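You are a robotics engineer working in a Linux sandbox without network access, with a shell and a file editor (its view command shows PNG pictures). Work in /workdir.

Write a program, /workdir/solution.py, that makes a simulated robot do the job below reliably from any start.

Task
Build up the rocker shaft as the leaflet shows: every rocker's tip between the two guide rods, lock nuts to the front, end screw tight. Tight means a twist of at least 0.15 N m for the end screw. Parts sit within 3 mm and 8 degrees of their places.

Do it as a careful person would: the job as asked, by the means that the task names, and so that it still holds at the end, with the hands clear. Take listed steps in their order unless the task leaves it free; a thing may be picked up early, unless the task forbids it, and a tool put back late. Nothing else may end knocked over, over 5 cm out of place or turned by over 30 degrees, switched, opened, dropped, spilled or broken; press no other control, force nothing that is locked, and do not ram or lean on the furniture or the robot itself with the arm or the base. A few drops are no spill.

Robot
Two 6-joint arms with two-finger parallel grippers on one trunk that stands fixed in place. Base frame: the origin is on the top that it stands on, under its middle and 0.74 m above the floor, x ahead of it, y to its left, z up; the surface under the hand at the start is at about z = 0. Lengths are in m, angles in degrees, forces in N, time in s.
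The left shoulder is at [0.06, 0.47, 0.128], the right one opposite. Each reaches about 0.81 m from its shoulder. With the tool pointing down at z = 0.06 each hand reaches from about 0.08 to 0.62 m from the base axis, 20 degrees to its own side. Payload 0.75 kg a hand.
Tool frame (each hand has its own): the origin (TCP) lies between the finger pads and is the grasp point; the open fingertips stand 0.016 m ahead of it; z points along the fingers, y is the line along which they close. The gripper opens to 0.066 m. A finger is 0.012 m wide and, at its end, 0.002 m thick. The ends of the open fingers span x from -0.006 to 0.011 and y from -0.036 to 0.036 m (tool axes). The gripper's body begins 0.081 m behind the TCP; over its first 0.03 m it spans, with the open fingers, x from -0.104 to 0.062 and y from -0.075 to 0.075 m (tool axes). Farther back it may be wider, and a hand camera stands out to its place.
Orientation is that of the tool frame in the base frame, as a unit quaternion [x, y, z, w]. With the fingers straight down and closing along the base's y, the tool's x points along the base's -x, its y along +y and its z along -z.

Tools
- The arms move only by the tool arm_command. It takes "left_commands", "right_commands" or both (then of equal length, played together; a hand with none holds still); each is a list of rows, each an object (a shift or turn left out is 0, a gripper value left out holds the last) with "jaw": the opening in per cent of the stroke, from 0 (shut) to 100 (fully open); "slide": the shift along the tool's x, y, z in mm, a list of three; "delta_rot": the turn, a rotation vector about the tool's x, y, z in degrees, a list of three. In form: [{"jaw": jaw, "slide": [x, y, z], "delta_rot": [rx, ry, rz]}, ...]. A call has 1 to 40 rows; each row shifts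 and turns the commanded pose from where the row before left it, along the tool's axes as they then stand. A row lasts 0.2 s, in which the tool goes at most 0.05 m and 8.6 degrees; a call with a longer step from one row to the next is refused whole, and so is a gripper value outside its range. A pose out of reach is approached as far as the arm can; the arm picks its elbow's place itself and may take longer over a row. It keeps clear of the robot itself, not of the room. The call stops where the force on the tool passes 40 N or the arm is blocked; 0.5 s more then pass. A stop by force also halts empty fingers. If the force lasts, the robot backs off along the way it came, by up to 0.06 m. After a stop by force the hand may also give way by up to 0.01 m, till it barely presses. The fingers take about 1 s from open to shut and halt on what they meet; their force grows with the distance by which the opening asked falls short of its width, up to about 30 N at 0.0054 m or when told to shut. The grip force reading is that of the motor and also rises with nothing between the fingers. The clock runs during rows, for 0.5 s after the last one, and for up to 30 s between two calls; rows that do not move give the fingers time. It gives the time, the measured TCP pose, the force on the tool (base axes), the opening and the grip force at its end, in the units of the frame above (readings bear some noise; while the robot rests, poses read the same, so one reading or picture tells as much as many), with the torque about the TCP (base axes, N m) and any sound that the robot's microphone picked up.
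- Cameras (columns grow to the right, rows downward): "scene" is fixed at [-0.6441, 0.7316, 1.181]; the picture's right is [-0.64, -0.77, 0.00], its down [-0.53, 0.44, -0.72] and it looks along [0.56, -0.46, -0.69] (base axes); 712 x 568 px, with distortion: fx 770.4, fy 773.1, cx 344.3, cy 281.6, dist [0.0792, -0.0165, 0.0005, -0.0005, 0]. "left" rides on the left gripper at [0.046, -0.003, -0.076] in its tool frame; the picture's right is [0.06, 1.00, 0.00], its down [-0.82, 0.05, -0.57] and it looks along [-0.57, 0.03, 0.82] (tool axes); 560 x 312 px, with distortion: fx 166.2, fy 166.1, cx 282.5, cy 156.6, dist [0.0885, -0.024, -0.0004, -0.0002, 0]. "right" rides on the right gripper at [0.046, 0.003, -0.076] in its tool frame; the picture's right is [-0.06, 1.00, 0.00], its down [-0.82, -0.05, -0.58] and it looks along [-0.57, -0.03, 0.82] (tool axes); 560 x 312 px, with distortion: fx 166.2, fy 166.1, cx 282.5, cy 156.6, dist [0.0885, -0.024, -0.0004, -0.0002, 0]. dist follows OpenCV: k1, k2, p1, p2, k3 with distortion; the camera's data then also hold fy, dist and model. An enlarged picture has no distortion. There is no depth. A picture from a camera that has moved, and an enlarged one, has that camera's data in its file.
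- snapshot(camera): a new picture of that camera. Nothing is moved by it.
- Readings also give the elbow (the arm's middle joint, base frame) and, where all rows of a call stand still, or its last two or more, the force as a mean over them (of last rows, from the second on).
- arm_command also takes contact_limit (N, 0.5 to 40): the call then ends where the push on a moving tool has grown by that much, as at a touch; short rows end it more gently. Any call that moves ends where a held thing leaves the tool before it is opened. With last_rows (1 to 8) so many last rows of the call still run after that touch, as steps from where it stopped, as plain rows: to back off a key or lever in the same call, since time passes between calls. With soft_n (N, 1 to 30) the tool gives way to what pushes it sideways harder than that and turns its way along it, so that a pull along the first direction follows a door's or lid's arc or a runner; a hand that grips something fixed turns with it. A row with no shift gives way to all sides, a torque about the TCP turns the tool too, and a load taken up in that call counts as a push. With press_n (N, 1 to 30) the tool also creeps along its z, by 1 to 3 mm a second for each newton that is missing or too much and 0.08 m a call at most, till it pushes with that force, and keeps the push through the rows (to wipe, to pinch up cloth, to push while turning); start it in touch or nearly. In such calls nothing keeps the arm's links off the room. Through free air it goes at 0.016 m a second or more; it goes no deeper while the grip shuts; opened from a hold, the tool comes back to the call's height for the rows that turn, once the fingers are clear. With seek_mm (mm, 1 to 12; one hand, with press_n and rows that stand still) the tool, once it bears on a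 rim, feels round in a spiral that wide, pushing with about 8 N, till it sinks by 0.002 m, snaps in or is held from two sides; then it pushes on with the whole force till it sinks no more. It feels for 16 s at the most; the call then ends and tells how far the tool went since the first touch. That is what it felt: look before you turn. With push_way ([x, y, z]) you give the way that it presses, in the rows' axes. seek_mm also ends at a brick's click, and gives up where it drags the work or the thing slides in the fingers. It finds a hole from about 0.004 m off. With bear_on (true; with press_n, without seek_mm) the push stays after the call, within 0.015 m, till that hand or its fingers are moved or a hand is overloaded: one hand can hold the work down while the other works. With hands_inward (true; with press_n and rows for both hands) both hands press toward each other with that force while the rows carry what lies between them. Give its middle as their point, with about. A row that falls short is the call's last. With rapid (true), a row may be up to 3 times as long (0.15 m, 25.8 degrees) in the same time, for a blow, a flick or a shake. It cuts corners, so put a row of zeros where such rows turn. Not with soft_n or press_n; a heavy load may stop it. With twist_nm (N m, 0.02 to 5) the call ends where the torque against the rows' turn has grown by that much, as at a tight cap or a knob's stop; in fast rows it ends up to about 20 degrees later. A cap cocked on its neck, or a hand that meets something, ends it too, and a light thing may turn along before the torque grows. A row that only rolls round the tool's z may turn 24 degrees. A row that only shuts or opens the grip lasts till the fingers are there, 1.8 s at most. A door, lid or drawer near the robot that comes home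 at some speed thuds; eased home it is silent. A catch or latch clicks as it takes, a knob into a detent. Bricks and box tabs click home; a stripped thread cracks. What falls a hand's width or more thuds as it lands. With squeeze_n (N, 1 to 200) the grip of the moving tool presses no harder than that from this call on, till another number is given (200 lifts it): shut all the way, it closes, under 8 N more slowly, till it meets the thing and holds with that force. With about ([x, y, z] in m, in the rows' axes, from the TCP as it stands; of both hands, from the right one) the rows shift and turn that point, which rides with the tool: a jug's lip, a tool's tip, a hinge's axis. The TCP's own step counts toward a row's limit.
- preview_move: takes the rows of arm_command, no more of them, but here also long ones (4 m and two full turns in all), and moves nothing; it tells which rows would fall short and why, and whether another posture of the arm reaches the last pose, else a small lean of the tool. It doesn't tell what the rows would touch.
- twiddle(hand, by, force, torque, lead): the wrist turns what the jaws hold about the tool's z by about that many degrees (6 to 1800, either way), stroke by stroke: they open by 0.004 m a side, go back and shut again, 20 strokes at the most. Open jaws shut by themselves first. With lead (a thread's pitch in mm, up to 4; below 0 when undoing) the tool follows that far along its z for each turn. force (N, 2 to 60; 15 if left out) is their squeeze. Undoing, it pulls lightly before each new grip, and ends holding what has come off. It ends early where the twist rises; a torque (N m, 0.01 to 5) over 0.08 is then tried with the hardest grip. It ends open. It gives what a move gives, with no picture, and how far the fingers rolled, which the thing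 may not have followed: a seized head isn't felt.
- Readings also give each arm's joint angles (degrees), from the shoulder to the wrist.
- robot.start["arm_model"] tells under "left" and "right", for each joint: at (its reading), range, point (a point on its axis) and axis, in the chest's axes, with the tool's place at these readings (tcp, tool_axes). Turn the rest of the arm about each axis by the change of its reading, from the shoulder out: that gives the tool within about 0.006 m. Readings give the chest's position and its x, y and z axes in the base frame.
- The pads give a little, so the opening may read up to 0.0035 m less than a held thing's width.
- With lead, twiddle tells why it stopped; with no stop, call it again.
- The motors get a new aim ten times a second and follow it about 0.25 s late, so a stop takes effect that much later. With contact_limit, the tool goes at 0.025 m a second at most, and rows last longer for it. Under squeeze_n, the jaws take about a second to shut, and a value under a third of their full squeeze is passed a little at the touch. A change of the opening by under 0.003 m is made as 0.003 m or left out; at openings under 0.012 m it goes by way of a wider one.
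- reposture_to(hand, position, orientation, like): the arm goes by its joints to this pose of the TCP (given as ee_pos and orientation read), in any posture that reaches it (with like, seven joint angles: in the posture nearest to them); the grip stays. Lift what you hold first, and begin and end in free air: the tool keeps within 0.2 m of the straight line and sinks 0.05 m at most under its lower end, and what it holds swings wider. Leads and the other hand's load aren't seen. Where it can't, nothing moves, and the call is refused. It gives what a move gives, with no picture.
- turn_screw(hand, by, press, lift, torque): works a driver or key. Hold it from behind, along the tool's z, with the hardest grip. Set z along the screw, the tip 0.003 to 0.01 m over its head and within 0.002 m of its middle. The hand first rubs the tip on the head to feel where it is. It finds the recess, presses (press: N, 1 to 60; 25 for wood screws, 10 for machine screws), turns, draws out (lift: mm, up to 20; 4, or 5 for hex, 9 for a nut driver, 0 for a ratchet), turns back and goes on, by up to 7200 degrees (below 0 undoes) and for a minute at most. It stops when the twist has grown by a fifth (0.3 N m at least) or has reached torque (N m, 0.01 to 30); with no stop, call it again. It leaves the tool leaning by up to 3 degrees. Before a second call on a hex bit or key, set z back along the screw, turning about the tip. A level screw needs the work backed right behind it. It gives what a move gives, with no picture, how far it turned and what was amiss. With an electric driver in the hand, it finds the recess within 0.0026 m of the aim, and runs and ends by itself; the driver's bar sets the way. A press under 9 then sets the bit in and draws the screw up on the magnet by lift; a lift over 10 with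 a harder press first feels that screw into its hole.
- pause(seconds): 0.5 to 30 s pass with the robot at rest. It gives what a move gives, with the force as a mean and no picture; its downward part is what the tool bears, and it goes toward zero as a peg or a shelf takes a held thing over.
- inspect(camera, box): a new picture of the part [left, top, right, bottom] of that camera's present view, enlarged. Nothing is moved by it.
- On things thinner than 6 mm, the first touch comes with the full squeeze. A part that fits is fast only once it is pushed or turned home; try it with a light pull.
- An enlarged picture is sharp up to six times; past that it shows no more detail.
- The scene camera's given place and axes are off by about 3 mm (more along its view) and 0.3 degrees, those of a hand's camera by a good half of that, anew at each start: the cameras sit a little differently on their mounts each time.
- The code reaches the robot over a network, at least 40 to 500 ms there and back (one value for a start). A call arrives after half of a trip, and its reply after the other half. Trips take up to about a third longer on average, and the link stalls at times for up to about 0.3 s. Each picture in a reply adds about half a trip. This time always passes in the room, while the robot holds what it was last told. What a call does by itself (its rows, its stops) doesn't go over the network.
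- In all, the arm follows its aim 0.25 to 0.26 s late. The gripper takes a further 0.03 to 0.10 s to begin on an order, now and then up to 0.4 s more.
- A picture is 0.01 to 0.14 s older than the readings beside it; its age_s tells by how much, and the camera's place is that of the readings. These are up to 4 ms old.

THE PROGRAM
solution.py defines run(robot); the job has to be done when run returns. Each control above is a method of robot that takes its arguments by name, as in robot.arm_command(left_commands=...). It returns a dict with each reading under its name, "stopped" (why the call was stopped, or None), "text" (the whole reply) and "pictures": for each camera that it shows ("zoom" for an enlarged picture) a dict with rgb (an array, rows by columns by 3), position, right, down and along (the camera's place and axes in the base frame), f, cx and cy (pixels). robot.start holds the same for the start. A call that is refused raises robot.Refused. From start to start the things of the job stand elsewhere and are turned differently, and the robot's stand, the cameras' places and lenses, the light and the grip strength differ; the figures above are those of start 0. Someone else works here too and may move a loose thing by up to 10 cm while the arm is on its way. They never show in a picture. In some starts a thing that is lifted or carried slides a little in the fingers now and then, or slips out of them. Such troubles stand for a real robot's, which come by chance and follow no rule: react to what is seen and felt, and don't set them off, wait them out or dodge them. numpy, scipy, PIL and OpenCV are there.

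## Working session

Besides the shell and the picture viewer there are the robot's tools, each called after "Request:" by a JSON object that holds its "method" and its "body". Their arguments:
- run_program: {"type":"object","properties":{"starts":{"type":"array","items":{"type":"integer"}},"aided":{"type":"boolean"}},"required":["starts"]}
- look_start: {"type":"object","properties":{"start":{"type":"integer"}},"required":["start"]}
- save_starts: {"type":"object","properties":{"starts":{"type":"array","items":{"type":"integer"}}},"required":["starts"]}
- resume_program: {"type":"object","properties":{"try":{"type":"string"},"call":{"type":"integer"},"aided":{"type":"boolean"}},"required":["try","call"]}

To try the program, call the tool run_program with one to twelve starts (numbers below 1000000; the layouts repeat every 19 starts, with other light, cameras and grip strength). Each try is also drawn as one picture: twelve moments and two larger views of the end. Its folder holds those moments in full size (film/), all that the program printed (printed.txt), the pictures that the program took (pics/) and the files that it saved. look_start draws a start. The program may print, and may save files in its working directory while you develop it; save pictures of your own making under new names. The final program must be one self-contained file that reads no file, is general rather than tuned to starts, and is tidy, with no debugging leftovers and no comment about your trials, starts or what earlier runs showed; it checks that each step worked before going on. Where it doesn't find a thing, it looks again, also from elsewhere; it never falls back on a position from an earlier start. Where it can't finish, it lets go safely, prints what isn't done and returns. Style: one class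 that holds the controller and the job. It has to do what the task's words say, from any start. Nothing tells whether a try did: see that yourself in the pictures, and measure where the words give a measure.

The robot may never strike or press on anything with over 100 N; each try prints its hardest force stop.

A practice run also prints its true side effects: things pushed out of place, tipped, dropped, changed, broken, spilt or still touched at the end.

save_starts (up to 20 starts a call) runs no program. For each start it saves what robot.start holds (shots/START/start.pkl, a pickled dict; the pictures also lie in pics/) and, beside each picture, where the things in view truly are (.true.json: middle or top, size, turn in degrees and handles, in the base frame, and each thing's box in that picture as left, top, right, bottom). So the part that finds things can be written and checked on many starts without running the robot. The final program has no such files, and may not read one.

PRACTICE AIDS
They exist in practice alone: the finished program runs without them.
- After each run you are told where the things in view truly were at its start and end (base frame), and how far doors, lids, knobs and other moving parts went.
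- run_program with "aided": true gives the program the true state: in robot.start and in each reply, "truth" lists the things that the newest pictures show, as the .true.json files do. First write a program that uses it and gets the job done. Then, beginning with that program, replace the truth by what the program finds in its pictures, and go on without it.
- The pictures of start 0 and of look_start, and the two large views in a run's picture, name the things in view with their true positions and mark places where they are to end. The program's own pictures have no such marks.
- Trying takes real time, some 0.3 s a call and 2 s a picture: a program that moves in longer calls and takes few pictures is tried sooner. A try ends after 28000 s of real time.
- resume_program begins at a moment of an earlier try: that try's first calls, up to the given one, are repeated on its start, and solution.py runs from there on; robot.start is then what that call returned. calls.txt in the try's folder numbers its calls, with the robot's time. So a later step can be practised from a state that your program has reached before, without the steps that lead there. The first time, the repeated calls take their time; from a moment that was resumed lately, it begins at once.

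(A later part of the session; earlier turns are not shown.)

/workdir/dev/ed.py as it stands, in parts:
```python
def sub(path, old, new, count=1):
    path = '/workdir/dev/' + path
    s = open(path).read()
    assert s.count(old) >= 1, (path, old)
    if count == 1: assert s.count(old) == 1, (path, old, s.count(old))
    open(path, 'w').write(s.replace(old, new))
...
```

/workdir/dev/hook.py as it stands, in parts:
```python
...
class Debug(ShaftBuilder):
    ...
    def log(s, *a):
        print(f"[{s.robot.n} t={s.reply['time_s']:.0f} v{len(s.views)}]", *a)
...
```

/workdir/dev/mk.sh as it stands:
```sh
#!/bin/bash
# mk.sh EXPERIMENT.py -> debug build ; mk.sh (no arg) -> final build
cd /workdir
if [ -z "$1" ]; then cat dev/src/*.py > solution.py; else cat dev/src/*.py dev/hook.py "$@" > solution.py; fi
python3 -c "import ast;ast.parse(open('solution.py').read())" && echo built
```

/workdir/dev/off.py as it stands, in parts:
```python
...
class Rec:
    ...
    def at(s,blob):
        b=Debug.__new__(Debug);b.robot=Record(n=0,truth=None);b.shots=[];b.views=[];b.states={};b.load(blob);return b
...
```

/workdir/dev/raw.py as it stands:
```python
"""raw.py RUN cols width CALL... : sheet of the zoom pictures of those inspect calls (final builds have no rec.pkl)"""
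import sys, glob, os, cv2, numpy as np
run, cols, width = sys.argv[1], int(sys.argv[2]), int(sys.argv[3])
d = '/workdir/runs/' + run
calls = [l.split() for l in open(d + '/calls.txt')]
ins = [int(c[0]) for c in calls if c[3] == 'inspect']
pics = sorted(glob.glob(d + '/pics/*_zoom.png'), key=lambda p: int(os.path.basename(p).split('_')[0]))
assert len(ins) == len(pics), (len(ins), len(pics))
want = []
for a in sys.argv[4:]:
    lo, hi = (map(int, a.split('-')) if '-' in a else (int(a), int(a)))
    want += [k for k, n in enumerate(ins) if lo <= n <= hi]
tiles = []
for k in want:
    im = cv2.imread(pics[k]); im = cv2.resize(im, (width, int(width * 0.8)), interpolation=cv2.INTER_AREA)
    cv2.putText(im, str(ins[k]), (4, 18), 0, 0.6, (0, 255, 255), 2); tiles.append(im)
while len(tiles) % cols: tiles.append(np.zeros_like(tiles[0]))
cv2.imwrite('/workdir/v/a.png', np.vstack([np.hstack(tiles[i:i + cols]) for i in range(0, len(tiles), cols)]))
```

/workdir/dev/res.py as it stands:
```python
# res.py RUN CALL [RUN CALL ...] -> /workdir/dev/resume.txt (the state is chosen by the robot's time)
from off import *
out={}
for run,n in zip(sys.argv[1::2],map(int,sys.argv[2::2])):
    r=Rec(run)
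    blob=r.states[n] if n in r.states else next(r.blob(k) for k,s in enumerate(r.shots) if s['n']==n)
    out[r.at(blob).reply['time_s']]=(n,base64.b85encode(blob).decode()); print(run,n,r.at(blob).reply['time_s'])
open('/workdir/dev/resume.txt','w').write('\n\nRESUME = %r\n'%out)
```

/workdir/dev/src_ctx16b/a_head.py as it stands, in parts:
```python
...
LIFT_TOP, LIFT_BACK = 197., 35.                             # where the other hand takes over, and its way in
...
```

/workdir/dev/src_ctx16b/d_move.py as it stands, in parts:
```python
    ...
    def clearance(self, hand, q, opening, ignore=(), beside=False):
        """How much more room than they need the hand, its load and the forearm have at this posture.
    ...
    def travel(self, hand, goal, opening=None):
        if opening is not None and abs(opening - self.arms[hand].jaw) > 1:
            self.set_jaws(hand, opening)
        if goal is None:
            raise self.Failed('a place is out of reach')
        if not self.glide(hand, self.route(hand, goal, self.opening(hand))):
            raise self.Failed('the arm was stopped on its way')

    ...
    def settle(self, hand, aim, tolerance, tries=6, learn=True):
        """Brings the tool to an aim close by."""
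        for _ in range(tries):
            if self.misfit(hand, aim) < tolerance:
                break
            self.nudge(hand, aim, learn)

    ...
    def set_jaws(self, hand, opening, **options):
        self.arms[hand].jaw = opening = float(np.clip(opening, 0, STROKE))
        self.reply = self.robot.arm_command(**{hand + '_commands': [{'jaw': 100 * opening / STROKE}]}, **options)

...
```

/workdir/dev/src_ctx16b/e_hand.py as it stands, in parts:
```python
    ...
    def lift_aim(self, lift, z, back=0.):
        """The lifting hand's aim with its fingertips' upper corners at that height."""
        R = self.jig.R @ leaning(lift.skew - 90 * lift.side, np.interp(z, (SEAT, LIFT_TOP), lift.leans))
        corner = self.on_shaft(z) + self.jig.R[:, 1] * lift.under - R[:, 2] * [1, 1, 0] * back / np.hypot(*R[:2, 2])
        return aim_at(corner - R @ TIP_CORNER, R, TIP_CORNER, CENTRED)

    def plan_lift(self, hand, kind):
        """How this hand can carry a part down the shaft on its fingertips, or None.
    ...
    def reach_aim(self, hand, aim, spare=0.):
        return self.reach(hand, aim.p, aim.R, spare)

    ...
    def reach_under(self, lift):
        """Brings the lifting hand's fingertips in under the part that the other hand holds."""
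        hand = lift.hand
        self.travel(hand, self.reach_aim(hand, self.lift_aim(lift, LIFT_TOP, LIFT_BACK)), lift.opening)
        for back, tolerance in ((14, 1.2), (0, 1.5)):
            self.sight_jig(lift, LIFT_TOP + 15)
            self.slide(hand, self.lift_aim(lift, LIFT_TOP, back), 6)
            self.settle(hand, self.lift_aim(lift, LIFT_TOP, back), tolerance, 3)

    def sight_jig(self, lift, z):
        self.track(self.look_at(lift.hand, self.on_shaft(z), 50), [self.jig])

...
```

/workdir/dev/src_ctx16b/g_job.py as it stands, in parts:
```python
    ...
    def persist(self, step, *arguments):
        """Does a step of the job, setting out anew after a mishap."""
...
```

```bash
cd /workdir; sed -n 1,135p dev/src/f_screw.py
```

```text
    # The end screw and its key.

    def insert(self, thing, seat, R, depth):
        """Lowers the held screw or key so deep into the hole in the seat's top.

        Both are dark, so their ends are measured from higher up, where they stand clear. The
        last millimetre is felt: the end rests lightly on the rim and is nudged till it sinks.
        """
        hand, end = thing.hand, min(solid.low[2] for solid in thing.form.solids) * UP
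        landmarks = [seat] + [part for part in self.stack[-3:] if part is not seat]

        def mouth():
            return seat.p + seat.form.height * UP

        def tip():
            p, axes = self.pose(thing)
            return p + axes @ end

        def aim(height, aside=0.):
            return self.aim_for(thing, mouth() + height * UP + aside - end, R, end, CENTRED)

        self.take_turn(hand)
        self.travel(hand, self.reach_aim(hand, aim(16)))
        if seat.kind == 'block' and not self.sees(self.look_at(hand, mouth(), 70), seat):
            self.lose(seat)
            raise self.Failed('the block is no longer where it was')
        for _ in range(4):
            self.see_held(thing, landmarks)
            if self.misfit(hand, aim(16)) > 4:
                self.settle(hand, aim(16), 2, 3)
                self.see_held(thing, landmarks)
            self.track(self.look_at(hand, mouth() + 8 * UP, 20), [thing] + landmarks)
            self.nudge(hand, aim(7))
            self.settle(hand, aim(3), 1.3, 4)
            self.track(self.look_at(hand, mouth(), 20), landmarks)
            self.nudge(hand, aim(-1.5), False)
            aside = np.zeros(3)
            for count in range(10):
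                if tip()[2] < mouth()[2] - 3.2:
                    break
                if count == 2:
                    self.track(self.look_at(hand, mouth(), 20), landmarks)
                    self.touches(thing, tip(), seat, mouth()[2] - 0.3)
                aside = np.clip(0.5 * aside + 0.3 * (mouth() - tip()) * [1, 1, 0], -2.5, 2.5)
                self.nudge(hand, aim(-4, aside), False)
            self.see_held(thing, landmarks)
            if tip()[2] < mouth()[2] - 2.5 and np.linalg.norm((tip() - mouth())[:2]) < 3:
                break
            self.shift(hand, (mouth()[2] + 16 - tip()[2]) * UP, 4)
        else:
            raise self.Failed(f'the {thing.kind} did not go into its hole')
        if depth > 7:
            self.set_jaws(hand, 0, squeeze_n=LIGHT_GRIP)
        with suppress(self.Failed):                         # it may drop home by itself
            for height in np.linspace(-4, -depth, int(depth / 8) + 2)[1:]:
                self.nudge(hand, aim(height), False)

    def turns(self, hand, grip, low, high, yaws=range(-180, 180, 3), spare=1.5):
        """Those of the yaws in which this grip can lower a thing from high to low, the best first."""
        options = []
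        for yaw in yaws:
            postures = [self.posture(hand, grip, p, turn(2, yaw), spare) for p in (low, high)]
            if all(q is not None for q in postures):
                options.append((self.strain(postures[1]), yaw))
        return [yaw for _, yaw in sorted(options)]

    def handiest(self, thing, leans, turns):
        """The plan to take a thing up that leaves the hand a good choice of turns where it has to go."""
        plans = [plan for lean in leans for plan in islice(self.plans(thing, self.grips(thing, [lean])), 3)]
        choices = [(min(len(turns(plan.hand, plan.grip)), 16), plan) for plan in plans]
        choices.sort(key=lambda choice: choice[1].cost - choice[0])
        return self.first(plan for count, plan in choices if count)

    def screw_turns(self, hand, grip):
        return self.turns(hand, grip, self.on_shaft(SCREW_DROPPED), self.on_shaft(CAP_TOP + SCREW_LENGTH + 16))

    def set_screw(self):
        """Takes the screw from the block, or from where it fell, and stands it in the shaft's end."""
        screw = self.needed('screw')
        if screw.mounted:
            return
        if screw.lies:
            screw = self.fetch('screw')
        elif not screw.hand:
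            self.pick(self.handiest(screw, (22, 28, 34, 40), self.screw_turns))
        hand = screw.hand
        self.insert(screw, self.stack[-1], turn(2, self.first(self.screw_turns(hand, self.grip_on(screw)))), 10)
        self.leave_standing(screw, self.on_shaft(SCREW_DROPPED), 26)
        self.shift(hand, 12 * UP - 20 * self.tool(hand)[1][:, 2])

    def leave_standing(self, thing, p, opening):
        """Lets go of the screw or the key, which then stands at p in its hole."""
        self.let_go(thing, opening)
        thing.p, thing.R, thing.lies, thing.toppled = p, turn(2, yaw_of(thing.R)), None, False
        thing.mounted = p[2] > SHAFT_TOP
        self.doubt(thing, [1, 1, 1.5, 2, 2, 5])

    def dropped_in(self, thing):
        """Whether the screw or the key, which has left the fingers, stands in its hole on the shaft."""
        hand, p = thing.hand, self.pose(thing)[0]
        if thing.kind in ORDER or np.linalg.norm((p - self.jig.p)[:2]) > 10 or not self.the('screw'):
            return False
        z = SCREW_DROPPED if thing.kind == 'screw' else self.the('screw').p[2] + SCREW_HEAD - 5
        self.leave_standing(thing, self.on_shaft(z), 36)
        return self.sees(self.close_up(hand, thing), thing)

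    def needed(self, kind):
        return self.search(f'the {kind}', lambda: self.the(kind))

    def first(self, options):
        for option in options:
            return option
        raise self.Failed('no grip reaches both places')

    def upright(self, point, depth):
        """The free hand that stands most upright with a point so deep between its fingertips, and its axes."""
        options = []
        for hand, lean, swing in product(SIDE, range(0, 34, 2), range(-60, 45, 10)):
            R = leaning(SIDE[hand] * (90 + swing), -lean)
            postures = [self.reach_aim(hand, self.aim_along(point + rise * UP, R, depth), 1.5) for rise in (-6, 30)]
            if all(q is not None for q in postures) and not self.held(hand):
                unrolled = R @ turn(2, SIDE[hand] * postures[0][5])
                options.append((lean ** 2 / 60 + self.strain(postures[0]), hand, unrolled))
        return self.first(sorted(options, key=lambda option: option[0]))[1:]

    @staticmethod
    def aim_along(point, R, depth):
        """The aim that has the point on the last joint's axis, so deep between the fingertips."""
        inside = (FINGERTIP[2] - depth) * UP
        return aim_at(point - R @ inside, R, inside, CENTRED * [1, 1, 2.5, 1, 1, 0.5])

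    def over_screw(self, screw):
        """Brings the hand that will twirl the screw over it; gives that hand and its axes."""
        hand, R = self.upright(screw.p + SCREW_HEAD * UP, 4)
```

```bash
cd /workdir; sed -n 195,313p dev/src/f_screw.py; for s in 345 334; do echo == $s; tail -52 runs/059_start$s/calls.txt | awk '{printf "%s@%s:%s ", $1, $2, substr($4,1,3)}'; echo; done; python3 dev/raw.py 059_start345 6 240 800-849
```

```text
            yaws = np.array(self.key_turns(hand, grip))
            middle = np.degrees(np.angle(np.exp(1j * np.radians(yaws)).sum()))
            if abs(wrap(6 * (yaw_of(screw.R) - middle))) / 6 < 1.5 * len(yaws) - 8:
                return
            twirling, R = self.over_screw(screw)
            self.twirl(screw, twirling, R, [(yaw_of(screw.R) - middle) % 60 - 60])

    def set_key(self):
        """Takes the key from the block and stands it in the screw's socket."""
        screw, key = self.the('screw'), self.key_in_block()
        if key.mounted:
            return
        if key.hand and not self.key_turns(key.hand, self.grip_on(key)):
            self.put_key_back()
            key = self.key_in_block()
        if not key.hand:
            plan = self.handiest(key, (-35, -40, -45), self.key_turns)
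            self.line_up_socket(plan.hand, plan.grip)
            self.pick(plan)
        hand, grip = key.hand, self.grip_on(key)
        if not self.key_turns(hand, grip, yaws=yaw_of(screw.R) + np.arange(0, 360, 60), spare=0.5):
            self.line_up_socket(hand, grip)
        yaw = self.first(self.key_turns(hand, grip, yaws=yaw_of(screw.R) + np.arange(0, 360, 60), spare=0.5))
        self.insert(key, screw, turn(2, yaw), 6)
        self.leave_standing(key, self.pose(key)[0], 36)
        self.shift(hand, 25 * UP - 20 * self.tool(hand)[1][:, 2], 6)

    def find_standing_key(self, key, hand):
        """Measures the key where it stands in the screw; with nothing green there, it has fallen out."""
        view, yaw, scores = self.close_up(hand, key), yaw_of(key.R), {}
        key.p = self.on_shaft(key.p[2])
        for more in range(-90, 90, 6):
            key.R = turn(2, yaw + more)
            edges = self.edges(view, key)
            scores[more] = self.match(view, edges, 6 / edges.pixel)[0] - abs(more) / 1000
        key.R = turn(2, yaw + max(scores, key=scores.get))
        self.doubt(key, [0.4, 0.4, 1.5, 2.5, 2.5, 6])
        if self.sees(view, key, self.stack[-2:]):
            return
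        handle = sample(view.rgb, self.project(view, level(circle(12), HANDLE[2]) + key.p))
        if 'green' not in tint_of(handle, np.median(view.rgb, (0, 1))):
            self.fallen.add('key')
            self.lose(key)
        raise self.Failed('the key is not in the screw')

    def across(self, key, hand, R, height):
        """The aim with the fingers on both sides of the key's handle and the most room to turn it."""
        y = np.cross(R[:, 2], key.R[:, 0])
        aims = [self.aim_along(key.p + key.R @ HANDLE + height * UP, np.c_[np.cross(side, R[:, 2]), side, R[:, 2]], 7)
                for side in (y / np.linalg.norm(y), -y / np.linalg.norm(y))]
        postures = [self.reach_aim(hand, aim, -0.8) for aim in aims]
        return self.first(aim for _, aim in sorted(((-SIDE[hand] * q[5], aim) for q, aim in zip(postures, aims)
                                                    if q is not None), key=lambda option: option[0]))

    def twist(self, hand):
        """The torque against a clockwise turn of the last joint, with that joint's friction."""
        return -np.dot(self.reply[hand + '_torque'], self.read_pose(hand)[1][:, 2])

    def tighten(self):
        """Turns the key by its handle, which lies loosely between the fingers, till the twist has risen."""
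        if self.tight:
            return
        if self.needed('key').lies and not self.the('key').hand:
            self.over_screw(self.the('screw'))              # the key may have turned it before it fell
        self.set_key()
        key = self.the('key')
        hand, R = self.upright(key.p + key.R @ HANDLE, 7)
        self.take_turn(hand)
        for _ in range(12):
            self.travel(hand, self.reach_aim(hand, self.across(key, hand, R, 30), -0.8), 44)
            self.find_standing_key(key, hand)
            self.travel(hand, self.reach_aim(hand, self.across(key, hand, R, 25), -0.8))
            aim = self.across(key, hand, R, 0)
            self.slide(hand, aim, 5)
            self.settle(hand, aim, 1)
            self.set_jaws(hand, 22, squeeze_n=200)
            start = self.joints(hand)[5]
            while SIDE[hand] * self.joints(hand)[5] > -155 and self.roll(hand, 12) and self.twist(hand) < TIGHT:
                pass
            self.tight = self.twist(hand) >= TIGHT
            key.R = turn(2, -max(abs(self.joints(hand)[5] - start) - 20, 0)) @ key.R
            self.set_jaws(hand, 44)
            self.shift(hand, 30 * UP)
            self.find_standing_key(key, hand)
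            if self.tight:
                return
        raise self.Failed('the screw did not come tight')

    def home_turns(self, hand, grip):
        """The yaws in which this grip can put the key back into the block as it stood."""
        bottom = self.needed('block').p + IN_BLOCK['key']
        yaws = [yaw_of(self.key_home) + off + half for off in (0, 10, -10, 18, -18, 25, -25) for half in (0, 180)]
        return [yaw for yaw in yaws if self.turns(hand, grip, bottom, bottom + 46 * UP, [yaw], 3)
                and self.clearance(hand, self.posture(hand, grip, bottom, turn(2, yaw)), 36, [self.the('key')]) > 0]

    def put_key_back(self):
        """Brings the key to its hole in the block, from the screw or from where it fell."""
        key = self.needed('key')
        if key.mounted:
            plans = list(self.plans(key, self.grips(key, range(0, -56, -5))))
            self.pick(self.first(plan for least in (3, 1, 0) for plan in plans
                                 if len(self.home_turns(plan.hand, plan.grip)) >= least))
        if not key.hand and not key.lies:
            return
        key = self.fetch('key')
        hand, block = key.hand, self.needed('block')
        self.insert(key, block, turn(2, self.first(self.home_turns(hand, self.grip_on(key)))), 30)
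        self.leave_standing(key, block.p + IN_BLOCK['key'], 36)
        self.shift(hand, -HOVER * self.tool(hand)[1][:, 2], 6)
        if not self.sees(self.close_up(hand, key), key, [block]):
            self.fallen.add('key')
            self.lose(key)
            raise self.Failed('the key is not in the block')

    def key_in_block(self):
        """The key; if it has fallen, it is first stood in the block again."""
        if self.needed('key').lies:
            self.put_key_back()
        return self.needed('key')
== 345
798@1370.7:ins 799@1372.4:arm 800@1374.7:arm 801@1375.9:arm 802@1377.0:arm 803@1378.2:arm 804@1379.4:arm 805@1380.6:arm 806@1382.2:arm 807@1383.9:arm 808@1385.2:arm 809@1387.4:arm 810@1387.6:ins 811@1395.5:arm 812@1396.7:arm 813@1397.8:rep 814@1406.5:arm 815@1408.0:arm 816@1408.3:ins 817@1410.2:arm 818@1410.4:ins 819@1412.3:arm 820@1413.4:arm 821@1414.8:arm 822@1417.1:arm 823@1417.4:ins 824@1427.3:arm 825@1429.1:arm 826@1429.3:ins 827@1429.8:ins 828@1431.1:ins 829@1432.9:arm 830@1434.3:arm 831@1434.5:ins 832@1436.1:arm 833@1437.2:arm 834@1438.4:arm 835@1438.7:ins 836@1440.2:arm 837@1441.4:arm 838@1441.6:ins 839@1443.6:arm 840@1445.0:arm 841@1446.3:arm 842@1447.6:arm 843@1448.8:arm 844@1449.9:arm 845@1452.7:arm 846@1452.9:ins 847@1454.2:rep 848@1455.3:arm 849@1460.0:arm 
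== 334
871@1375.9:arm 872@1377.0:arm 873@1378.1:arm 874@1379.2:arm 875@1380.2:arm 876@1381.3:arm 877@1382.9:arm 878@1383.9:arm 879@1385.5:arm 880@1387.0:arm 881@1388.1:arm 882@1390.2:arm 883@1390.3:ins 884@1397.5:arm 885@1398.6:arm 886@1399.5:rep 887@1408.4:arm 888@1410.2:arm 889@1410.3:ins 890@1412.1:arm 891@1412.2:ins 892@1413.6:arm 893@1415.0:arm 894@1416.3:arm 895@1418.6:arm 896@1418.7:ins 897@1428.8:arm 898@1430.9:arm 899@1431.0:ins 900@1431.3:ins 901@1433.3:arm 902@1433.5:ins 903@1434.6:ins 904@1436.3:arm 905@1436.5:ins 906@1437.9:arm 907@1439.0:arm 908@1440.0:arm 909@1440.2:ins 910@1441.5:arm 911@1441.7:ins 912@1444.0:arm 913@1445.2:arm 914@1446.5:arm 915@1447.8:arm 916@1449.0:arm 917@1450.1:arm 918@1452.8:arm 919@1452.9:ins 920@1454.0:rep 921@1455.1:arm 922@1459.4:arm 
```

View /workdir/v/a.png

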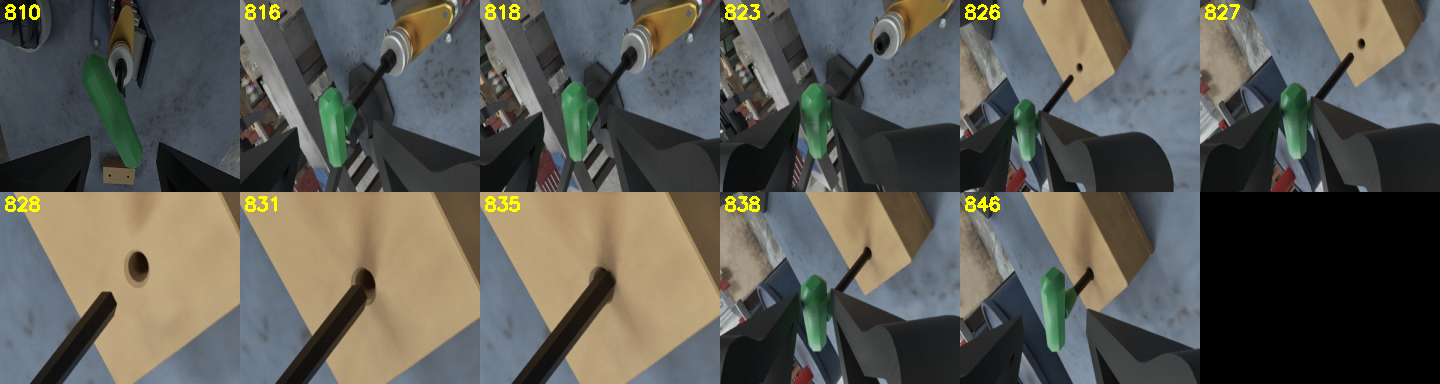

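```bash
cd /workdir; sed -n 696,716p runs/059_start337/calls.txt | awk '{printf "%s@%s:%s ", $1, $2, substr($4,1,3)}'; echo; sed -n 60,150p runs/059_start338/calls.txt | awk '{printf "%s@%s:%s ", $1, $2, substr($4,1,3)}'; python3 dev/raw.py 059_start337 8 180 697-716; cp v/a.png v/b.png; python3 dev/raw.py 059_start338 8 180 60-200; python3 -c "
import cv2,numpy as np
cv2.imwrite('/workdir/v/a.png',np.vstack([cv2.imread('/workdir/v/b.png'),cv2.imread('/workdir/v/a.png')]))"
```

```text
696@1154.5:arm 697@1155.5:arm 698@1156.4:rep 699@1163.4:arm 700@1163.5:ins 701@1165.0:arm 702@1172.3:arm 703@1174.5:arm 704@1176.7:arm 705@1179.0:arm 706@1181.2:arm 707@1182.3:rep 708@1190.4:arm 709@1190.5:ins 710@1196.6:arm 711@1198.7:arm 712@1199.9:arm 713@1200.9:arm 714@1202.0:arm 715@1203.0:arm 716@1204.0:arm 
60@106.5:arm 61@107.8:arm 62@109.0:arm 63@110.6:arm 64@114.3:arm 65@114.4:ins 66@116.0:arm 67@117.0:arm 68@117.1:ins 69@118.7:arm 70@119.9:arm 71@121.3:arm 72@122.6:arm 73@127.4:arm 74@128.2:arm 75@128.3:ins 76@129.6:arm 77@129.7:ins 78@131.2:arm 79@131.3:ins 80@133.0:arm 81@134.3:arm 82@135.7:arm 83@137.1:arm 84@138.5:arm 85@139.7:arm 86@140.6:rep 87@141.8:arm 88@141.9:ins 89@144.1:arm 90@145.1:arm 91@145.2:ins 92@146.8:arm 93@148.1:arm 94@149.1:arm 95@150.4:arm 96@155.2:arm 97@156.0:arm 98@156.1:ins 99@157.4:arm 100@157.5:ins 101@159.0:arm 102@159.1:ins 103@160.3:arm 104@161.4:arm 105@162.5:arm 106@162.6:ins 107@163.8:arm 108@164.8:arm 109@165.8:arm 110@165.9:ins 111@167.2:arm 112@167.3:ins 113@169.6:arm 114@170.9:arm 115@172.3:arm 116@173.7:arm 117@175.1:arm 118@176.0:rep 119@177.0:arm 120@177.1:ins 121@179.3:arm 122@180.5:arm 123@181.5:arm 124@182.5:arm 125@182.6:ins 126@184.2:arm 127@185.3:arm 128@186.1:arm 129@190.9:arm 130@191.7:arm 131@191.8:ins 132@193.1:arm 133@193.2:ins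 134@194.7:arm 135@194.8:ins 136@196.0:arm 137@197.0:arm 138@198.1:arm 139@198.1:ins 140@199.4:arm 141@200.4:arm 142@200.5:ins 143@202.8:arm 144@203.6:arm 145@205.0:arm 146@206.4:arm 147@207.8:arm 148@208.7:rep 149@209.7:arm 150@209.8:ins 
```

View /workdir/v/a.png

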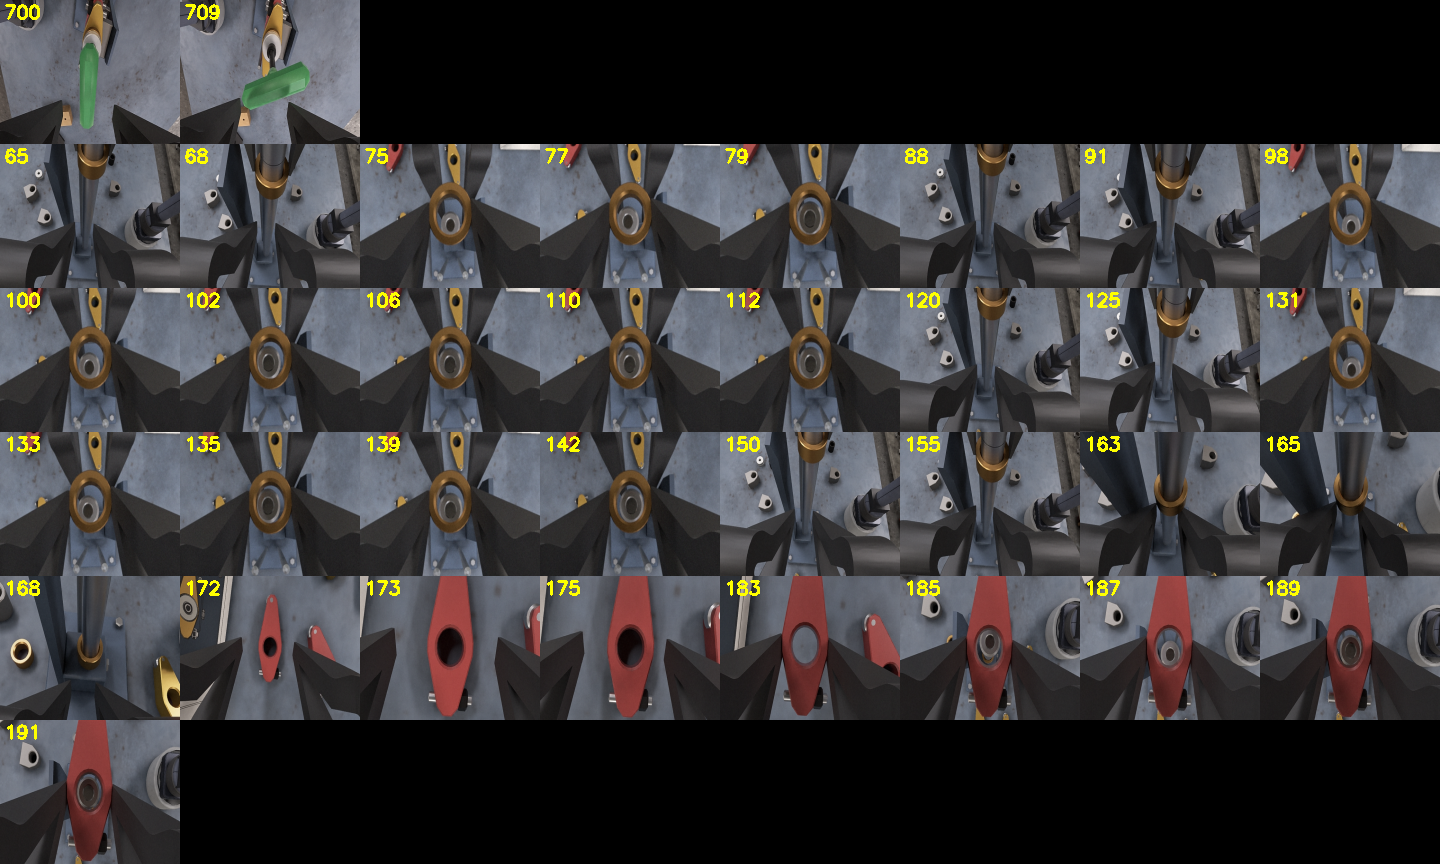

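```bash
cd /workdir/dev; sed -n '/def lift_aim/,/def [a-z_]*(self, .*ZZZ/p' src/e_hand.py | sed -n 1,60p; grep -n "def plan_lift" -A32 src/e_hand.py | head -5
```

```text
    def lift_aim(self, lift, z, back=0.):
        """The lifting hand's aim with its fingertips' upper corners at that height."""
        R = self.jig.R @ leaning(lift.skew - 90 * lift.side, np.interp(z, (SEAT, LIFT_TOP), lift.leans))
        corner = self.on_shaft(z) + self.jig.R[:, 1] * lift.under - R[:, 2] * [1, 1, 0] * back / np.hypot(*R[:2, 2])
        return aim_at(corner - R @ TIP_CORNER, R, TIP_CORNER, CENTRED)

    def plan_lift(self, hand, kind):
        """How this hand can carry a part down the shaft on its fingertips, or None.

        From the free side the fingers fork round the shaft or reach under a rocker's tail.
        From between the rods they can only reach under a rocker's tip.
        """
        side = SIDE[hand] * np.sign(self.jig.R[1, 1])
        if kind not in ROCKERS and side < 0:
            return None
        under, opening = (0, 21) if kind not in ROCKERS else (20, 4) if side > 0 else (-31, 4)
        lifts = []
        for gap, skew, leans in product((18, 45), (0, 8, -8), product((44, 50, 56), (50, 56, 62))):
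            lift = Record(hand=hand, side=side, under=under, opening=opening, skew=skew, leans=leans,
                          bottom=min(self.next_height() + gap, LIFT_TOP))
            descent = [(z, 0) for z in np.linspace(LIFT_TOP, lift.bottom, 7)]
            places = [(LIFT_TOP, LIFT_BACK), *descent, (lift.bottom, LIFT_BACK)]
            postures = [self.reach_aim(hand, self.lift_aim(lift, *place), 1.5) for place in places]
            if all(q is not None for q in postures) and np.abs(np.diff(postures, axis=0)).max() < 35:
                lifts.append((gap / 3 + abs(skew) / 4 + max(map(self.strain, postures)), lift, postures))
        return next((lift for _, lift, postures in sorted(lifts, key=lambda option: option[0])
                     if all(self.clearance(hand, q, opening + 3 * (not under)) > -0.5 for q in postures[::-1])), None)

    def can_thread(self, hand):
        """A part that would fall far down the shaft needs the other hand to carry it down."""
        return self.next_height() > THREADED - SHORT_FALL or self.lifts[OTHER[hand]] is not None

    def seat_on_shaft(self, hand, grip, part):
        """The turn, and the lowest height, at which this grip can bring a part onto the shaft."""
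        if not self.can_thread(hand) or not 12 < lean_of(grip.R) < 46:
            return None
        if part.kind in ROUND:
            turns = [turn(2, -SIDE[hand] * (90 + swing) - yaw_of(grip.R)) for swing in (0, 15, -15, 30, 45, 60)]
        else:
            turns = [self.jig.R @ turn(2, -90)]
        for R in turns:
            if self.posture(hand, grip, self.on_shaft(SHAFT_TOP + HOVER), R) is not None:
                for z in np.maximum(THREADED + np.array([0, 5, 10]), self.next_height()):
                    q = self.posture(hand, grip, self.on_shaft(z), R)
                    if q is not None and self.clearance(hand, q, grip.width + 8, [part, *self.stack[-1:]]) > 0:
                        return Record(R=R, z=z)
        return None

    def delivers(self, hand, grip, part):
        """Whether this grip can bring a part to where it has to go; for the key that is the block."""
        if part.kind == 'screw':
            return 15 < lean_of(grip.R) < 48 and self.screw_turns(hand, grip)
        if part.kind == 'key':
            tip_shows = grip.width < 10 or lean_of(grip.R) < 0
            return tip_shows and grip.R[2, 2] < -0.4 and self.home_turns(hand, grip)
        return not part.toppled and self.seat_on_shaft(hand, grip, part)

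    def direct_plan(self, part, place=None):
        """A plan that takes a part straight to its place, from where it is or from that place, or None."""
        leans = ALL_LEANS if part.kind not in ORDER else () if part.toppled else THREADING_LEANS
107:    def plan_lift(self, hand, kind):
108-        """How this hand can carry a part down the shaft on its fingertips, or None.
109-
110-        From the free side the fingers fork round the shaft or reach under a rocker's tail.
111-        From between the rods they can only reach under a rocker's tip.
```

```bash
cd /workdir/dev; python3 - <<'EOF'
from ed import sub
sub('src/e_hand.py', '''        """Brings the lifting hand's fingertips in under the part that the other hand holds."""
        hand = lift.hand
        self.travel(hand, self.reach_aim(hand, self.lift_aim(lift, LIFT_TOP, LIFT_BACK)), lift.opening)
''', '''        """Brings the lifting hand's fingertips in under the part that the other hand holds.

        A fork goes in wide and narrows once it is round the shaft.
        """
        hand, spread = lift.hand, 0 if lift.under else 8
        self.travel(hand, self.reach_aim(hand, self.lift_aim(lift, LIFT_TOP, LIFT_BACK)), lift.opening + spread)
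''')
sub('src/e_hand.py', '''            self.settle(hand, self.lift_aim(lift, LIFT_TOP, back), tolerance, 3)
''', '''            self.settle(hand, self.lift_aim(lift, LIFT_TOP, back), tolerance, 3)
        if spread:
            self.set_jaws(hand, lift.opening)
''')
EOF
cat > t45.py <<'EOF'
from off import *
for s in (312,313,314,315,316,317,318,319,320,321):
    r=Rec('053_start%d'%s)
    n=min(k for k in r.states if k>0 and len(r.at(r.states[k]).stack)==0 and r.at(r.states[k]).jig is not None)
    b=r.at(r.states[n])
    for hand in ('left','right'):
        lift=b.plan_lift(hand,'collar')
        if lift:
            print(s,hand,b.jig.p.round(),lift.skew,lift.leans,[[round(b.clearance(hand,b.reach_aim(hand,b.lift_aim(lift,197.,back)),w),1) for back in (35,14,0)] for w in (21,29)])
EOF
timeout 200 python3 t45.py
```

```text
312 left [199.  56.   0.] 0 (50, 50) [[np.float64(20.7), np.float64(6.5), np.float64(-0.6)], [np.float64(17.9), np.float64(5.9), np.float64(-1.7)]]
313 left [245.   4.   0.] 0 (50, 50) [[np.float64(20.7), np.float64(6.5), np.float64(-0.6)], [np.float64(17.9), np.float64(6.0), np.float64(-1.7)]]
314 left [200.  60.   0.] 0 (50, 50) [[np.float64(20.7), np.float64(6.5), np.float64(-0.6)], [np.float64(17.9), np.float64(5.9), np.float64(-1.7)]]
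315 left [156.  49.   0.] 0 (50, 50) [[np.float64(20.8), np.float64(6.5), np.float64(-0.6)], [np.float64(17.9), np.float64(6.0), np.float64(-1.7)]]
316 left [197.  56.   0.] 0 (50, 50) [[np.float64(20.7), np.float64(6.5), np.float64(-0.6)], [np.float64(17.9), np.float64(6.0), np.float64(-1.7)]]
317 right [143.  -6.   0.] 8 (44, 50) [[np.float64(25.5), np.float64(6.4), np.float64(-0.5)], [np.float64(22.8), np.float64(9.2), np.float64(1.9)]]
318 left [196.  51.   0.] 0 (50, 50) [[np.float64(20.7), np.float64(6.5), np.float64(-0.6)], [np.float64(17.9), np.float64(6.0), np.float64(-1.7)]]
319 left [203.  52.   0.] 0 (50, 50) [[np.float64(20.7), np.float64(6.5), np.float64(-0.6)], [np.float64(17.9), np.float64(5.9), np.float64(-1.7)]]
320 left [248.   4.   0.] 0 (50, 50) [[np.float64(20.8), np.float64(6.5), np.float64(-0.6)], [np.float64(17.9), np.float64(6.0), np.float64(-1.7)]]
321 left [201.  55.   0.] 0 (50, 50) [[np.float64(20.7), np.float64(6.5), np.float64(-0.6)], [np.float64(17.9), np.float64(5.9), np.float64(-1.7)]]
```

```bash
cd /workdir/dev; sed -i 's/hand, spread = lift.hand, 0 if lift.under else 8/hand, spread = lift.hand, 0 if lift.under else 5/' src/e_hand.py; sed -i 's/for w in (21,29)/for w in (26,)/; s/for s in (312.*/for s in (312,313,317):/' t45.py; timeout 100 python3 t45.py; cat > e22.py <<'EOF'


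def main(b):
    b.reply = b.robot._robot.start
    number = len(b.stack) + 1
    for step in [(b.mount, number), (b.check_seat,)]:
        b.persist(*step)
    b.log('DONE')
EOF
grep "MARK mount 1$" ../runs/053_start319/printed.txt;  n=$(grep "MARK mount 1$" ../runs/053_start319/printed.txt | sed 's/\[\([0-9]*\) .*/\1/'); python3 res.py 053_start319 $n 053_start312 120; cd ..; dev/mk.sh dev/resume.txt dev/e22.py
```

```text
312 left [199.  56.   0.] 0 (50, 50) [[np.float64(18.9), np.float64(7.3), np.float64(-0.6)]]
313 left [245.   4.   0.] 0 (50, 50) [[np.float64(18.9), np.float64(7.3), np.float64(-0.6)]]
317 right [143.  -6.   0.] 8 (44, 50) [[np.float64(23.8), np.float64(8.1), np.float64(2.0)]]
[39 t=69 v23] MARK mount 1
053_start319 39 69.3
053_start312 120 204.3
built
```

Request:
{"method": "resume_program", "body": {"try": "053_start319", "call": 39, "aided": true}}

```text
start 319: the program ran to its end; ended at 127 s after 40 calls; force stops 0; side effects: none; picture: runs/060_start319/film.png
truly, at the start (base frame, m): thrust collar middle [0.062, -0.059, 0.005], turned -69.0 degrees; shaft pedestal middle [0.084, -0.129, 0.01], turned -100.0 degrees; intake rocker middle [0.142, 0.2, 0.008], turned -87.0 degrees; spacer sleeve middle [0.093, -0.239, 0.01], turned -95.0 degrees; intake rocker middle [0.084, 0.07, 0.008], turned -77.0 degrees; shaft pedestal middle [0.343, -0.018, 0.01], turned -101.0 degrees; exhaust rocker middle [0.199, 0.305, 0.008], turned -54.0 degrees; spacer sleeve middle [0.343, -0.149, 0.01], turned -101.0 degrees; exhaust rocker middle [0.276, 0.296, 0.008], turned -84.0 degrees; shaft pedestal middle [0.408, -0.091, 0.01], turned -59.0 degrees; intake rocker middle [0.212, 0.187, 0.008], turned -80.0 degrees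; thrust collar middle [0.294, 0.039, 0.005], turned -102.0 degrees; shaft end cap middle [0.395, -0.156, 0.006], turned -53.0 degrees; end screw middle [0.159, -0.31, 0.031], turned -85.0 degrees; hex key middle [0.229, -0.303, 0.048], turned -85.0 degrees; leaflet middle [0.445, 0.409, 0.133], turned -95.0 degrees
truly, at the end (base frame, m): thrust collar middle [0.2, 0.055, 0.041], turned -150.0 degrees; exhaust rocker middle [0.062, 0.221, 0.008], turned -118.0 degrees; shaft pedestal middle [0.084, -0.129, 0.01], turned -100.0 degrees; intake rocker middle [0.142, 0.2, 0.008], turned -87.0 degrees; spacer sleeve middle [0.093, -0.239, 0.01], turned -95.0 degrees; intake rocker middle [0.084, 0.07, 0.008], turned -77.0 degrees; shaft pedestal middle [0.343, -0.018, 0.01], turned -101.0 degrees; exhaust rocker middle [0.199, 0.305, 0.008], turned -54.0 degrees; spacer sleeve middle [0.343, -0.149, 0.01], turned -101.0 degrees; exhaust rocker middle [0.276, 0.296, 0.008], turned -84.0 degrees; shaft pedestal middle [0.408, -0.091, 0.01], turned -59.0 degrees; intake rocker middle [0.212, 0.187, 0.008], turned -80.0 degrees; thrust collar middle [0.294, 0.039, 0.005], turned -102.0 degrees; shaft end cap middle [0.395, -0.156, 0.006], turned -53.0 degrees; end screw middle [0.159, -0.31, 0.031], turned -85.0 degrees; leaflet middle [0.445, 0.409, 0.133], turned -95.0 degrees
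4(1.0), under=0, opening=21, skew=0, leans=(50, 50), bottom=54.0)
[63 t=104 v7]  jaws 26 F=[1.4, -2.7, 3.6] T=[0.08, 0.02, 0.1] w=25.9 g=0.1
[66 t=110 v8]  slide [203.23  83.92 201.67] err [-0.62 -0.97  1.47  0.1  -0.09 -0.32] F=[-1.6, 7.7, -2.3] T=[0.04, 0.05, -0.14] w=25.9 g=0.2
[67 t=111 v8]  settle [-0.62 -0.97  1.47  0.1  -0.09 -0.32] -> [ 0.36  0.75 -0.54  0.42  0.06  0.05] 1 moves
[69 t=113 v9]  slide [203.15  69.91 201.67] err [ 0.39 -0.52  0.67 -0.19  0.29  0.14] F=[-3.5, 9.2, -2.7] T=[-0.05, 0.0, 0.01] w=25.7 g=0.0
[70 t=114 v9]  jaws 21 F=[-2.0, 6.4, -1.7] T=[0.05, 0.06, -0.08] w=20.9 g=0.1
[71 t=115 v9]  jaws 36.5 F=[1.4, 2.9, 2.7] T=[-0.06, 0.07, 0.05] w=36.5 g=0.1
[78 t=126 v11]  slide [203.41 104.93  58.59] err [-0.27  1.1  -0.49  0.55 -0.05 -0.15] F=[3.3, -7.4, -2.5] T=[0.1, -0.02, 0.08] w=20.9 g=0.1
[78 t=126 v11] MARK check_seat 
[79 t=126 v12]  track collar ok p [203.06  52.25  35.55] axis [-0.01  0.02] yaw -75.5 agree 0.90   jig [202.72  51.6 ]
[79 t=126 v12] DONE
```

Request:
{"method": "resume_program", "body": {"try": "053_start312", "call": 120, "aided": true}}

```text
start 312: the program ran to its end; ended at 282 s after 56 calls; force stops 0; side effects: none; picture: runs/061_start312/film.png
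truly, at the start (base frame, m): thrust collar middle [0.098, -0.053, 0.005], turned -98.0 degrees; exhaust rocker middle [0.025, 0.186, 0.008], turned -122.0 degrees; shaft pedestal middle [0.054, -0.144, 0.01], turned -107.0 degrees; intake rocker middle [0.12, 0.154, 0.008], turned -122.0 degrees; spacer sleeve middle [0.233, -0.133, 0.01], turned -63.0 degrees; intake rocker middle [0.227, 0.184, 0.008], turned -90.0 degrees; shaft pedestal middle [0.335, -0.065, 0.01], turned -56.0 degrees; exhaust rocker middle [0.093, 0.296, 0.008], turned -88.0 degrees; spacer sleeve middle [0.33, -0.125, 0.01], turned -113.0 degrees; exhaust rocker middle [0.181, 0.33, 0.008], turned -120.0 degrees; shaft pedestal middle [0.425, -0.026, 0.01], turned -125.0 degrees; intake rocker middle [0.283, 0.222, 0.008], turned -100.0 degrees; thrust collar middle [0.326, 0.017, 0.005], turned -94.0 degrees; shaft end cap middle [0.231, -0.208, 0.006], turned -70.0 degrees; end screw middle [0.086, -0.277, 0.031], turned -115.0 degrees; leaflet middle [0.449, 0.325, 0.133], turned -98.0 degrees
truly, at the end (base frame, m): exhaust rocker middle [0.025, 0.186, 0.008], turned -122.0 degrees; shaft pedestal middle [0.054, -0.144, 0.01], turned -107.0 degrees; intake rocker middle [0.12, 0.154, 0.008], turned -122.0 degrees; spacer sleeve middle [0.233, -0.133, 0.01], turned -63.0 degrees; intake rocker middle [0.227, 0.184, 0.008], turned -90.0 degrees; shaft pedestal middle [0.207, 0.055, 0.072], turned -92.0 degrees; exhaust rocker middle [0.093, 0.296, 0.008], turned -88.0 degrees; spacer sleeve middle [0.33, -0.125, 0.01], turned -113.0 degrees; exhaust rocker middle [0.199, 0.049, 0.054], turned -86.0 degrees; shaft pedestal middle [0.425, -0.026, 0.01], turned -125.0 degrees; intake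 rocker middle [0.283, 0.222, 0.008], turned -100.0 degrees; thrust collar middle [0.326, 0.017, 0.005], turned -94.0 degrees; shaft end cap middle [0.231, -0.208, 0.006], turned -70.0 degrees; end screw middle [0.086, -0.277, 0.031], turned -115.0 degrees; leaflet middle [0.449, 0.325, 0.133], turned -98.0 degrees; screw block middle [0.118, -0.291, 0.018], turned -115.0 degrees
0.12, 0.03, -0.04] w=42.3 g=6.5
[159 t=256 v9] LIFT namespace(hand='left', side=np.float64(1.0), under=0, opening=21, skew=0, leans=(50, 50), bottom=80.0)
[160 t=257 v9]  jaws 26 F=[-1.4, -1.1, -0.7] T=[0.06, -0.05, 0.12] w=27.3 g=0.1
[164 t=265 v10]  slide [198.91  88.42 201.68] err [-0.32  0.99 -0.59  0.13  0.2   0.32] F=[-1.9, 6.6, -2.6] T=[0.02, 0.04, -0.13] w=27.3 g=0.1
[166 t=267 v11]  slide [198.92  74.42 201.68] err [-0.33  0.25 -0.38  0.1   0.01  0.24] F=[-4.7, 10.6, -1.9] T=[-0.11, -0.09, 0.13] w=27.0 g=0.1
[167 t=268 v11]  jaws 21 F=[-2.1, 6.4, -2.1] T=[-0.08, -0.07, 0.0] w=21.2 g=0.0
[168 t=270 v11]  jaws 51.3 F=[1.3, 4.3, 1.7] T=[-0.15, -0.04, -0.02] w=51.3 g=0.0
[175 t=282 v13]  slide [198.86 109.43  81.99] err [-0.67  1.37 -1.62  0.11 -0.32 -0.37] F=[4.1, -7.7, -3.0] T=[0.02, 0.06, 0.19] w=21.2 g=0.1
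[175 t=282 v13] MARK check_seat 
[176 t=282 v14]  track pedestal ok p [198.93  56.77  61.26] axis [-0.  0.] yaw -93.4 agree 0.93   jig [198.95  56.76]
[176 t=282 v14] DONE
```

```bash
cd /workdir; for r in runs/060_* runs/061_*; do echo == $r; grep -v '^$' $r/printed.txt | cut -c1-170 | grep -A14 LIFT | head -16; done
```

```text
== runs/060_start319
[62 t=103 v7] LIFT namespace(hand='left', side=np.float64(1.0), under=0, opening=21, skew=0, leans=(50, 50), bottom=54.0)
[63 t=104 v7]  jaws 26 F=[1.4, -2.7, 3.6] T=[0.08, 0.02, 0.1] w=25.9 g=0.1
[66 t=110 v8]  slide [203.23  83.92 201.67] err [-0.62 -0.97  1.47  0.1  -0.09 -0.32] F=[-1.6, 7.7, -2.3] T=[0.04, 0.05, -0.14] w=25.9 g=0.2
[67 t=111 v8]  settle [-0.62 -0.97  1.47  0.1  -0.09 -0.32] -> [ 0.36  0.75 -0.54  0.42  0.06  0.05] 1 moves
[69 t=113 v9]  slide [203.15  69.91 201.67] err [ 0.39 -0.52  0.67 -0.19  0.29  0.14] F=[-3.5, 9.2, -2.7] T=[-0.05, 0.0, 0.01] w=25.7 g=0.0
[70 t=114 v9]  jaws 21 F=[-2.0, 6.4, -1.7] T=[0.05, 0.06, -0.08] w=20.9 g=0.1
[71 t=115 v9]  jaws 36.5 F=[1.4, 2.9, 2.7] T=[-0.06, 0.07, 0.05] w=36.5 g=0.1
[78 t=126 v11]  slide [203.41 104.93  58.59] err [-0.27  1.1  -0.49  0.55 -0.05 -0.15] F=[3.3, -7.4, -2.5] T=[0.1, -0.02, 0.08] w=20.9 g=0.1
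[78 t=126 v11] MARK check_seat 
[79 t=126 v12]  track collar ok p [203.06  52.25  35.55] axis [-0.01  0.02] yaw -75.5 agree 0.90   jig [202.72  51.6 ]
[79 t=126 v12] DONE
== runs/061_start312
[159 t=256 v9] LIFT namespace(hand='left', side=np.float64(1.0), under=0, opening=21, skew=0, leans=(50, 50), bottom=80.0)
[160 t=257 v9]  jaws 26 F=[-1.4, -1.1, -0.7] T=[0.06, -0.05, 0.12] w=27.3 g=0.1
[164 t=265 v10]  slide [198.91  88.42 201.68] err [-0.32  0.99 -0.59  0.13  0.2   0.32] F=[-1.9, 6.6, -2.6] T=[0.02, 0.04, -0.13] w=27.3 g=0.1
[166 t=267 v11]  slide [198.92  74.42 201.68] err [-0.33  0.25 -0.38  0.1   0.01  0.24] F=[-4.7, 10.6, -1.9] T=[-0.11, -0.09, 0.13] w=27.0 g=0.1
[167 t=268 v11]  jaws 21 F=[-2.1, 6.4, -2.1] T=[-0.08, -0.07, 0.0] w=21.2 g=0.0
[168 t=270 v11]  jaws 51.3 F=[1.3, 4.3, 1.7] T=[-0.15, -0.04, -0.02] w=51.3 g=0.0
[175 t=282 v13]  slide [198.86 109.43  81.99] err [-0.67  1.37 -1.62  0.11 -0.32 -0.37] F=[4.1, -7.7, -3.0] T=[0.02, 0.06, 0.19] w=21.2 g=0.1
[175 t=282 v13] MARK check_seat 
[176 t=282 v14]  track pedestal ok p [198.93  56.77  61.26] axis [-0.  0.] yaw -93.4 agree 0.93   jig [198.95  56.76]
[176 t=282 v14] DONE
```

```bash
cd /workdir/dev; awk 'length>120' src/*.py; cp -r src src_ctx16c; timeout 300 python3 mock.py 13 2>&1 | tail -2; cd ..; dev/mk.sh; cp solution.py dev/solution_062.py; diff dev/solution_059.py solution.py; grep -n "open(\|pickle\|truth\|Debug" solution.py
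```

```text
The rocker shaft is built up and its end screw is tight.
   t 1303 calls 531 pics 198 get_bearings:53/1 mount:882/19 check_seat:6/0 set_screw:39/1 run_screw_down:137/0 set_key:65/1 tighten:65/0 put_key_back:47/1 clear_hands:9/0
built
1869,1871c1869,1874
<         """Brings the lifting hand's fingertips in under the part that the other hand holds."""
<         hand = lift.hand
<         self.travel(hand, self.reach_aim(hand, self.lift_aim(lift, LIFT_TOP, LIFT_BACK)), lift.opening)
---
>         """Brings the lifting hand's fingertips in under the part that the other hand holds.
> 
>         A fork goes in wide and narrows once it is round the shaft.
>         """
>         hand, spread = lift.hand, 0 if lift.under else 5
>         self.travel(hand, self.reach_aim(hand, self.lift_aim(lift, LIFT_TOP, LIFT_BACK)), lift.opening + spread)
1875a1879,1880
>         if spread:
>             self.set_jaws(hand, lift.opening)
```

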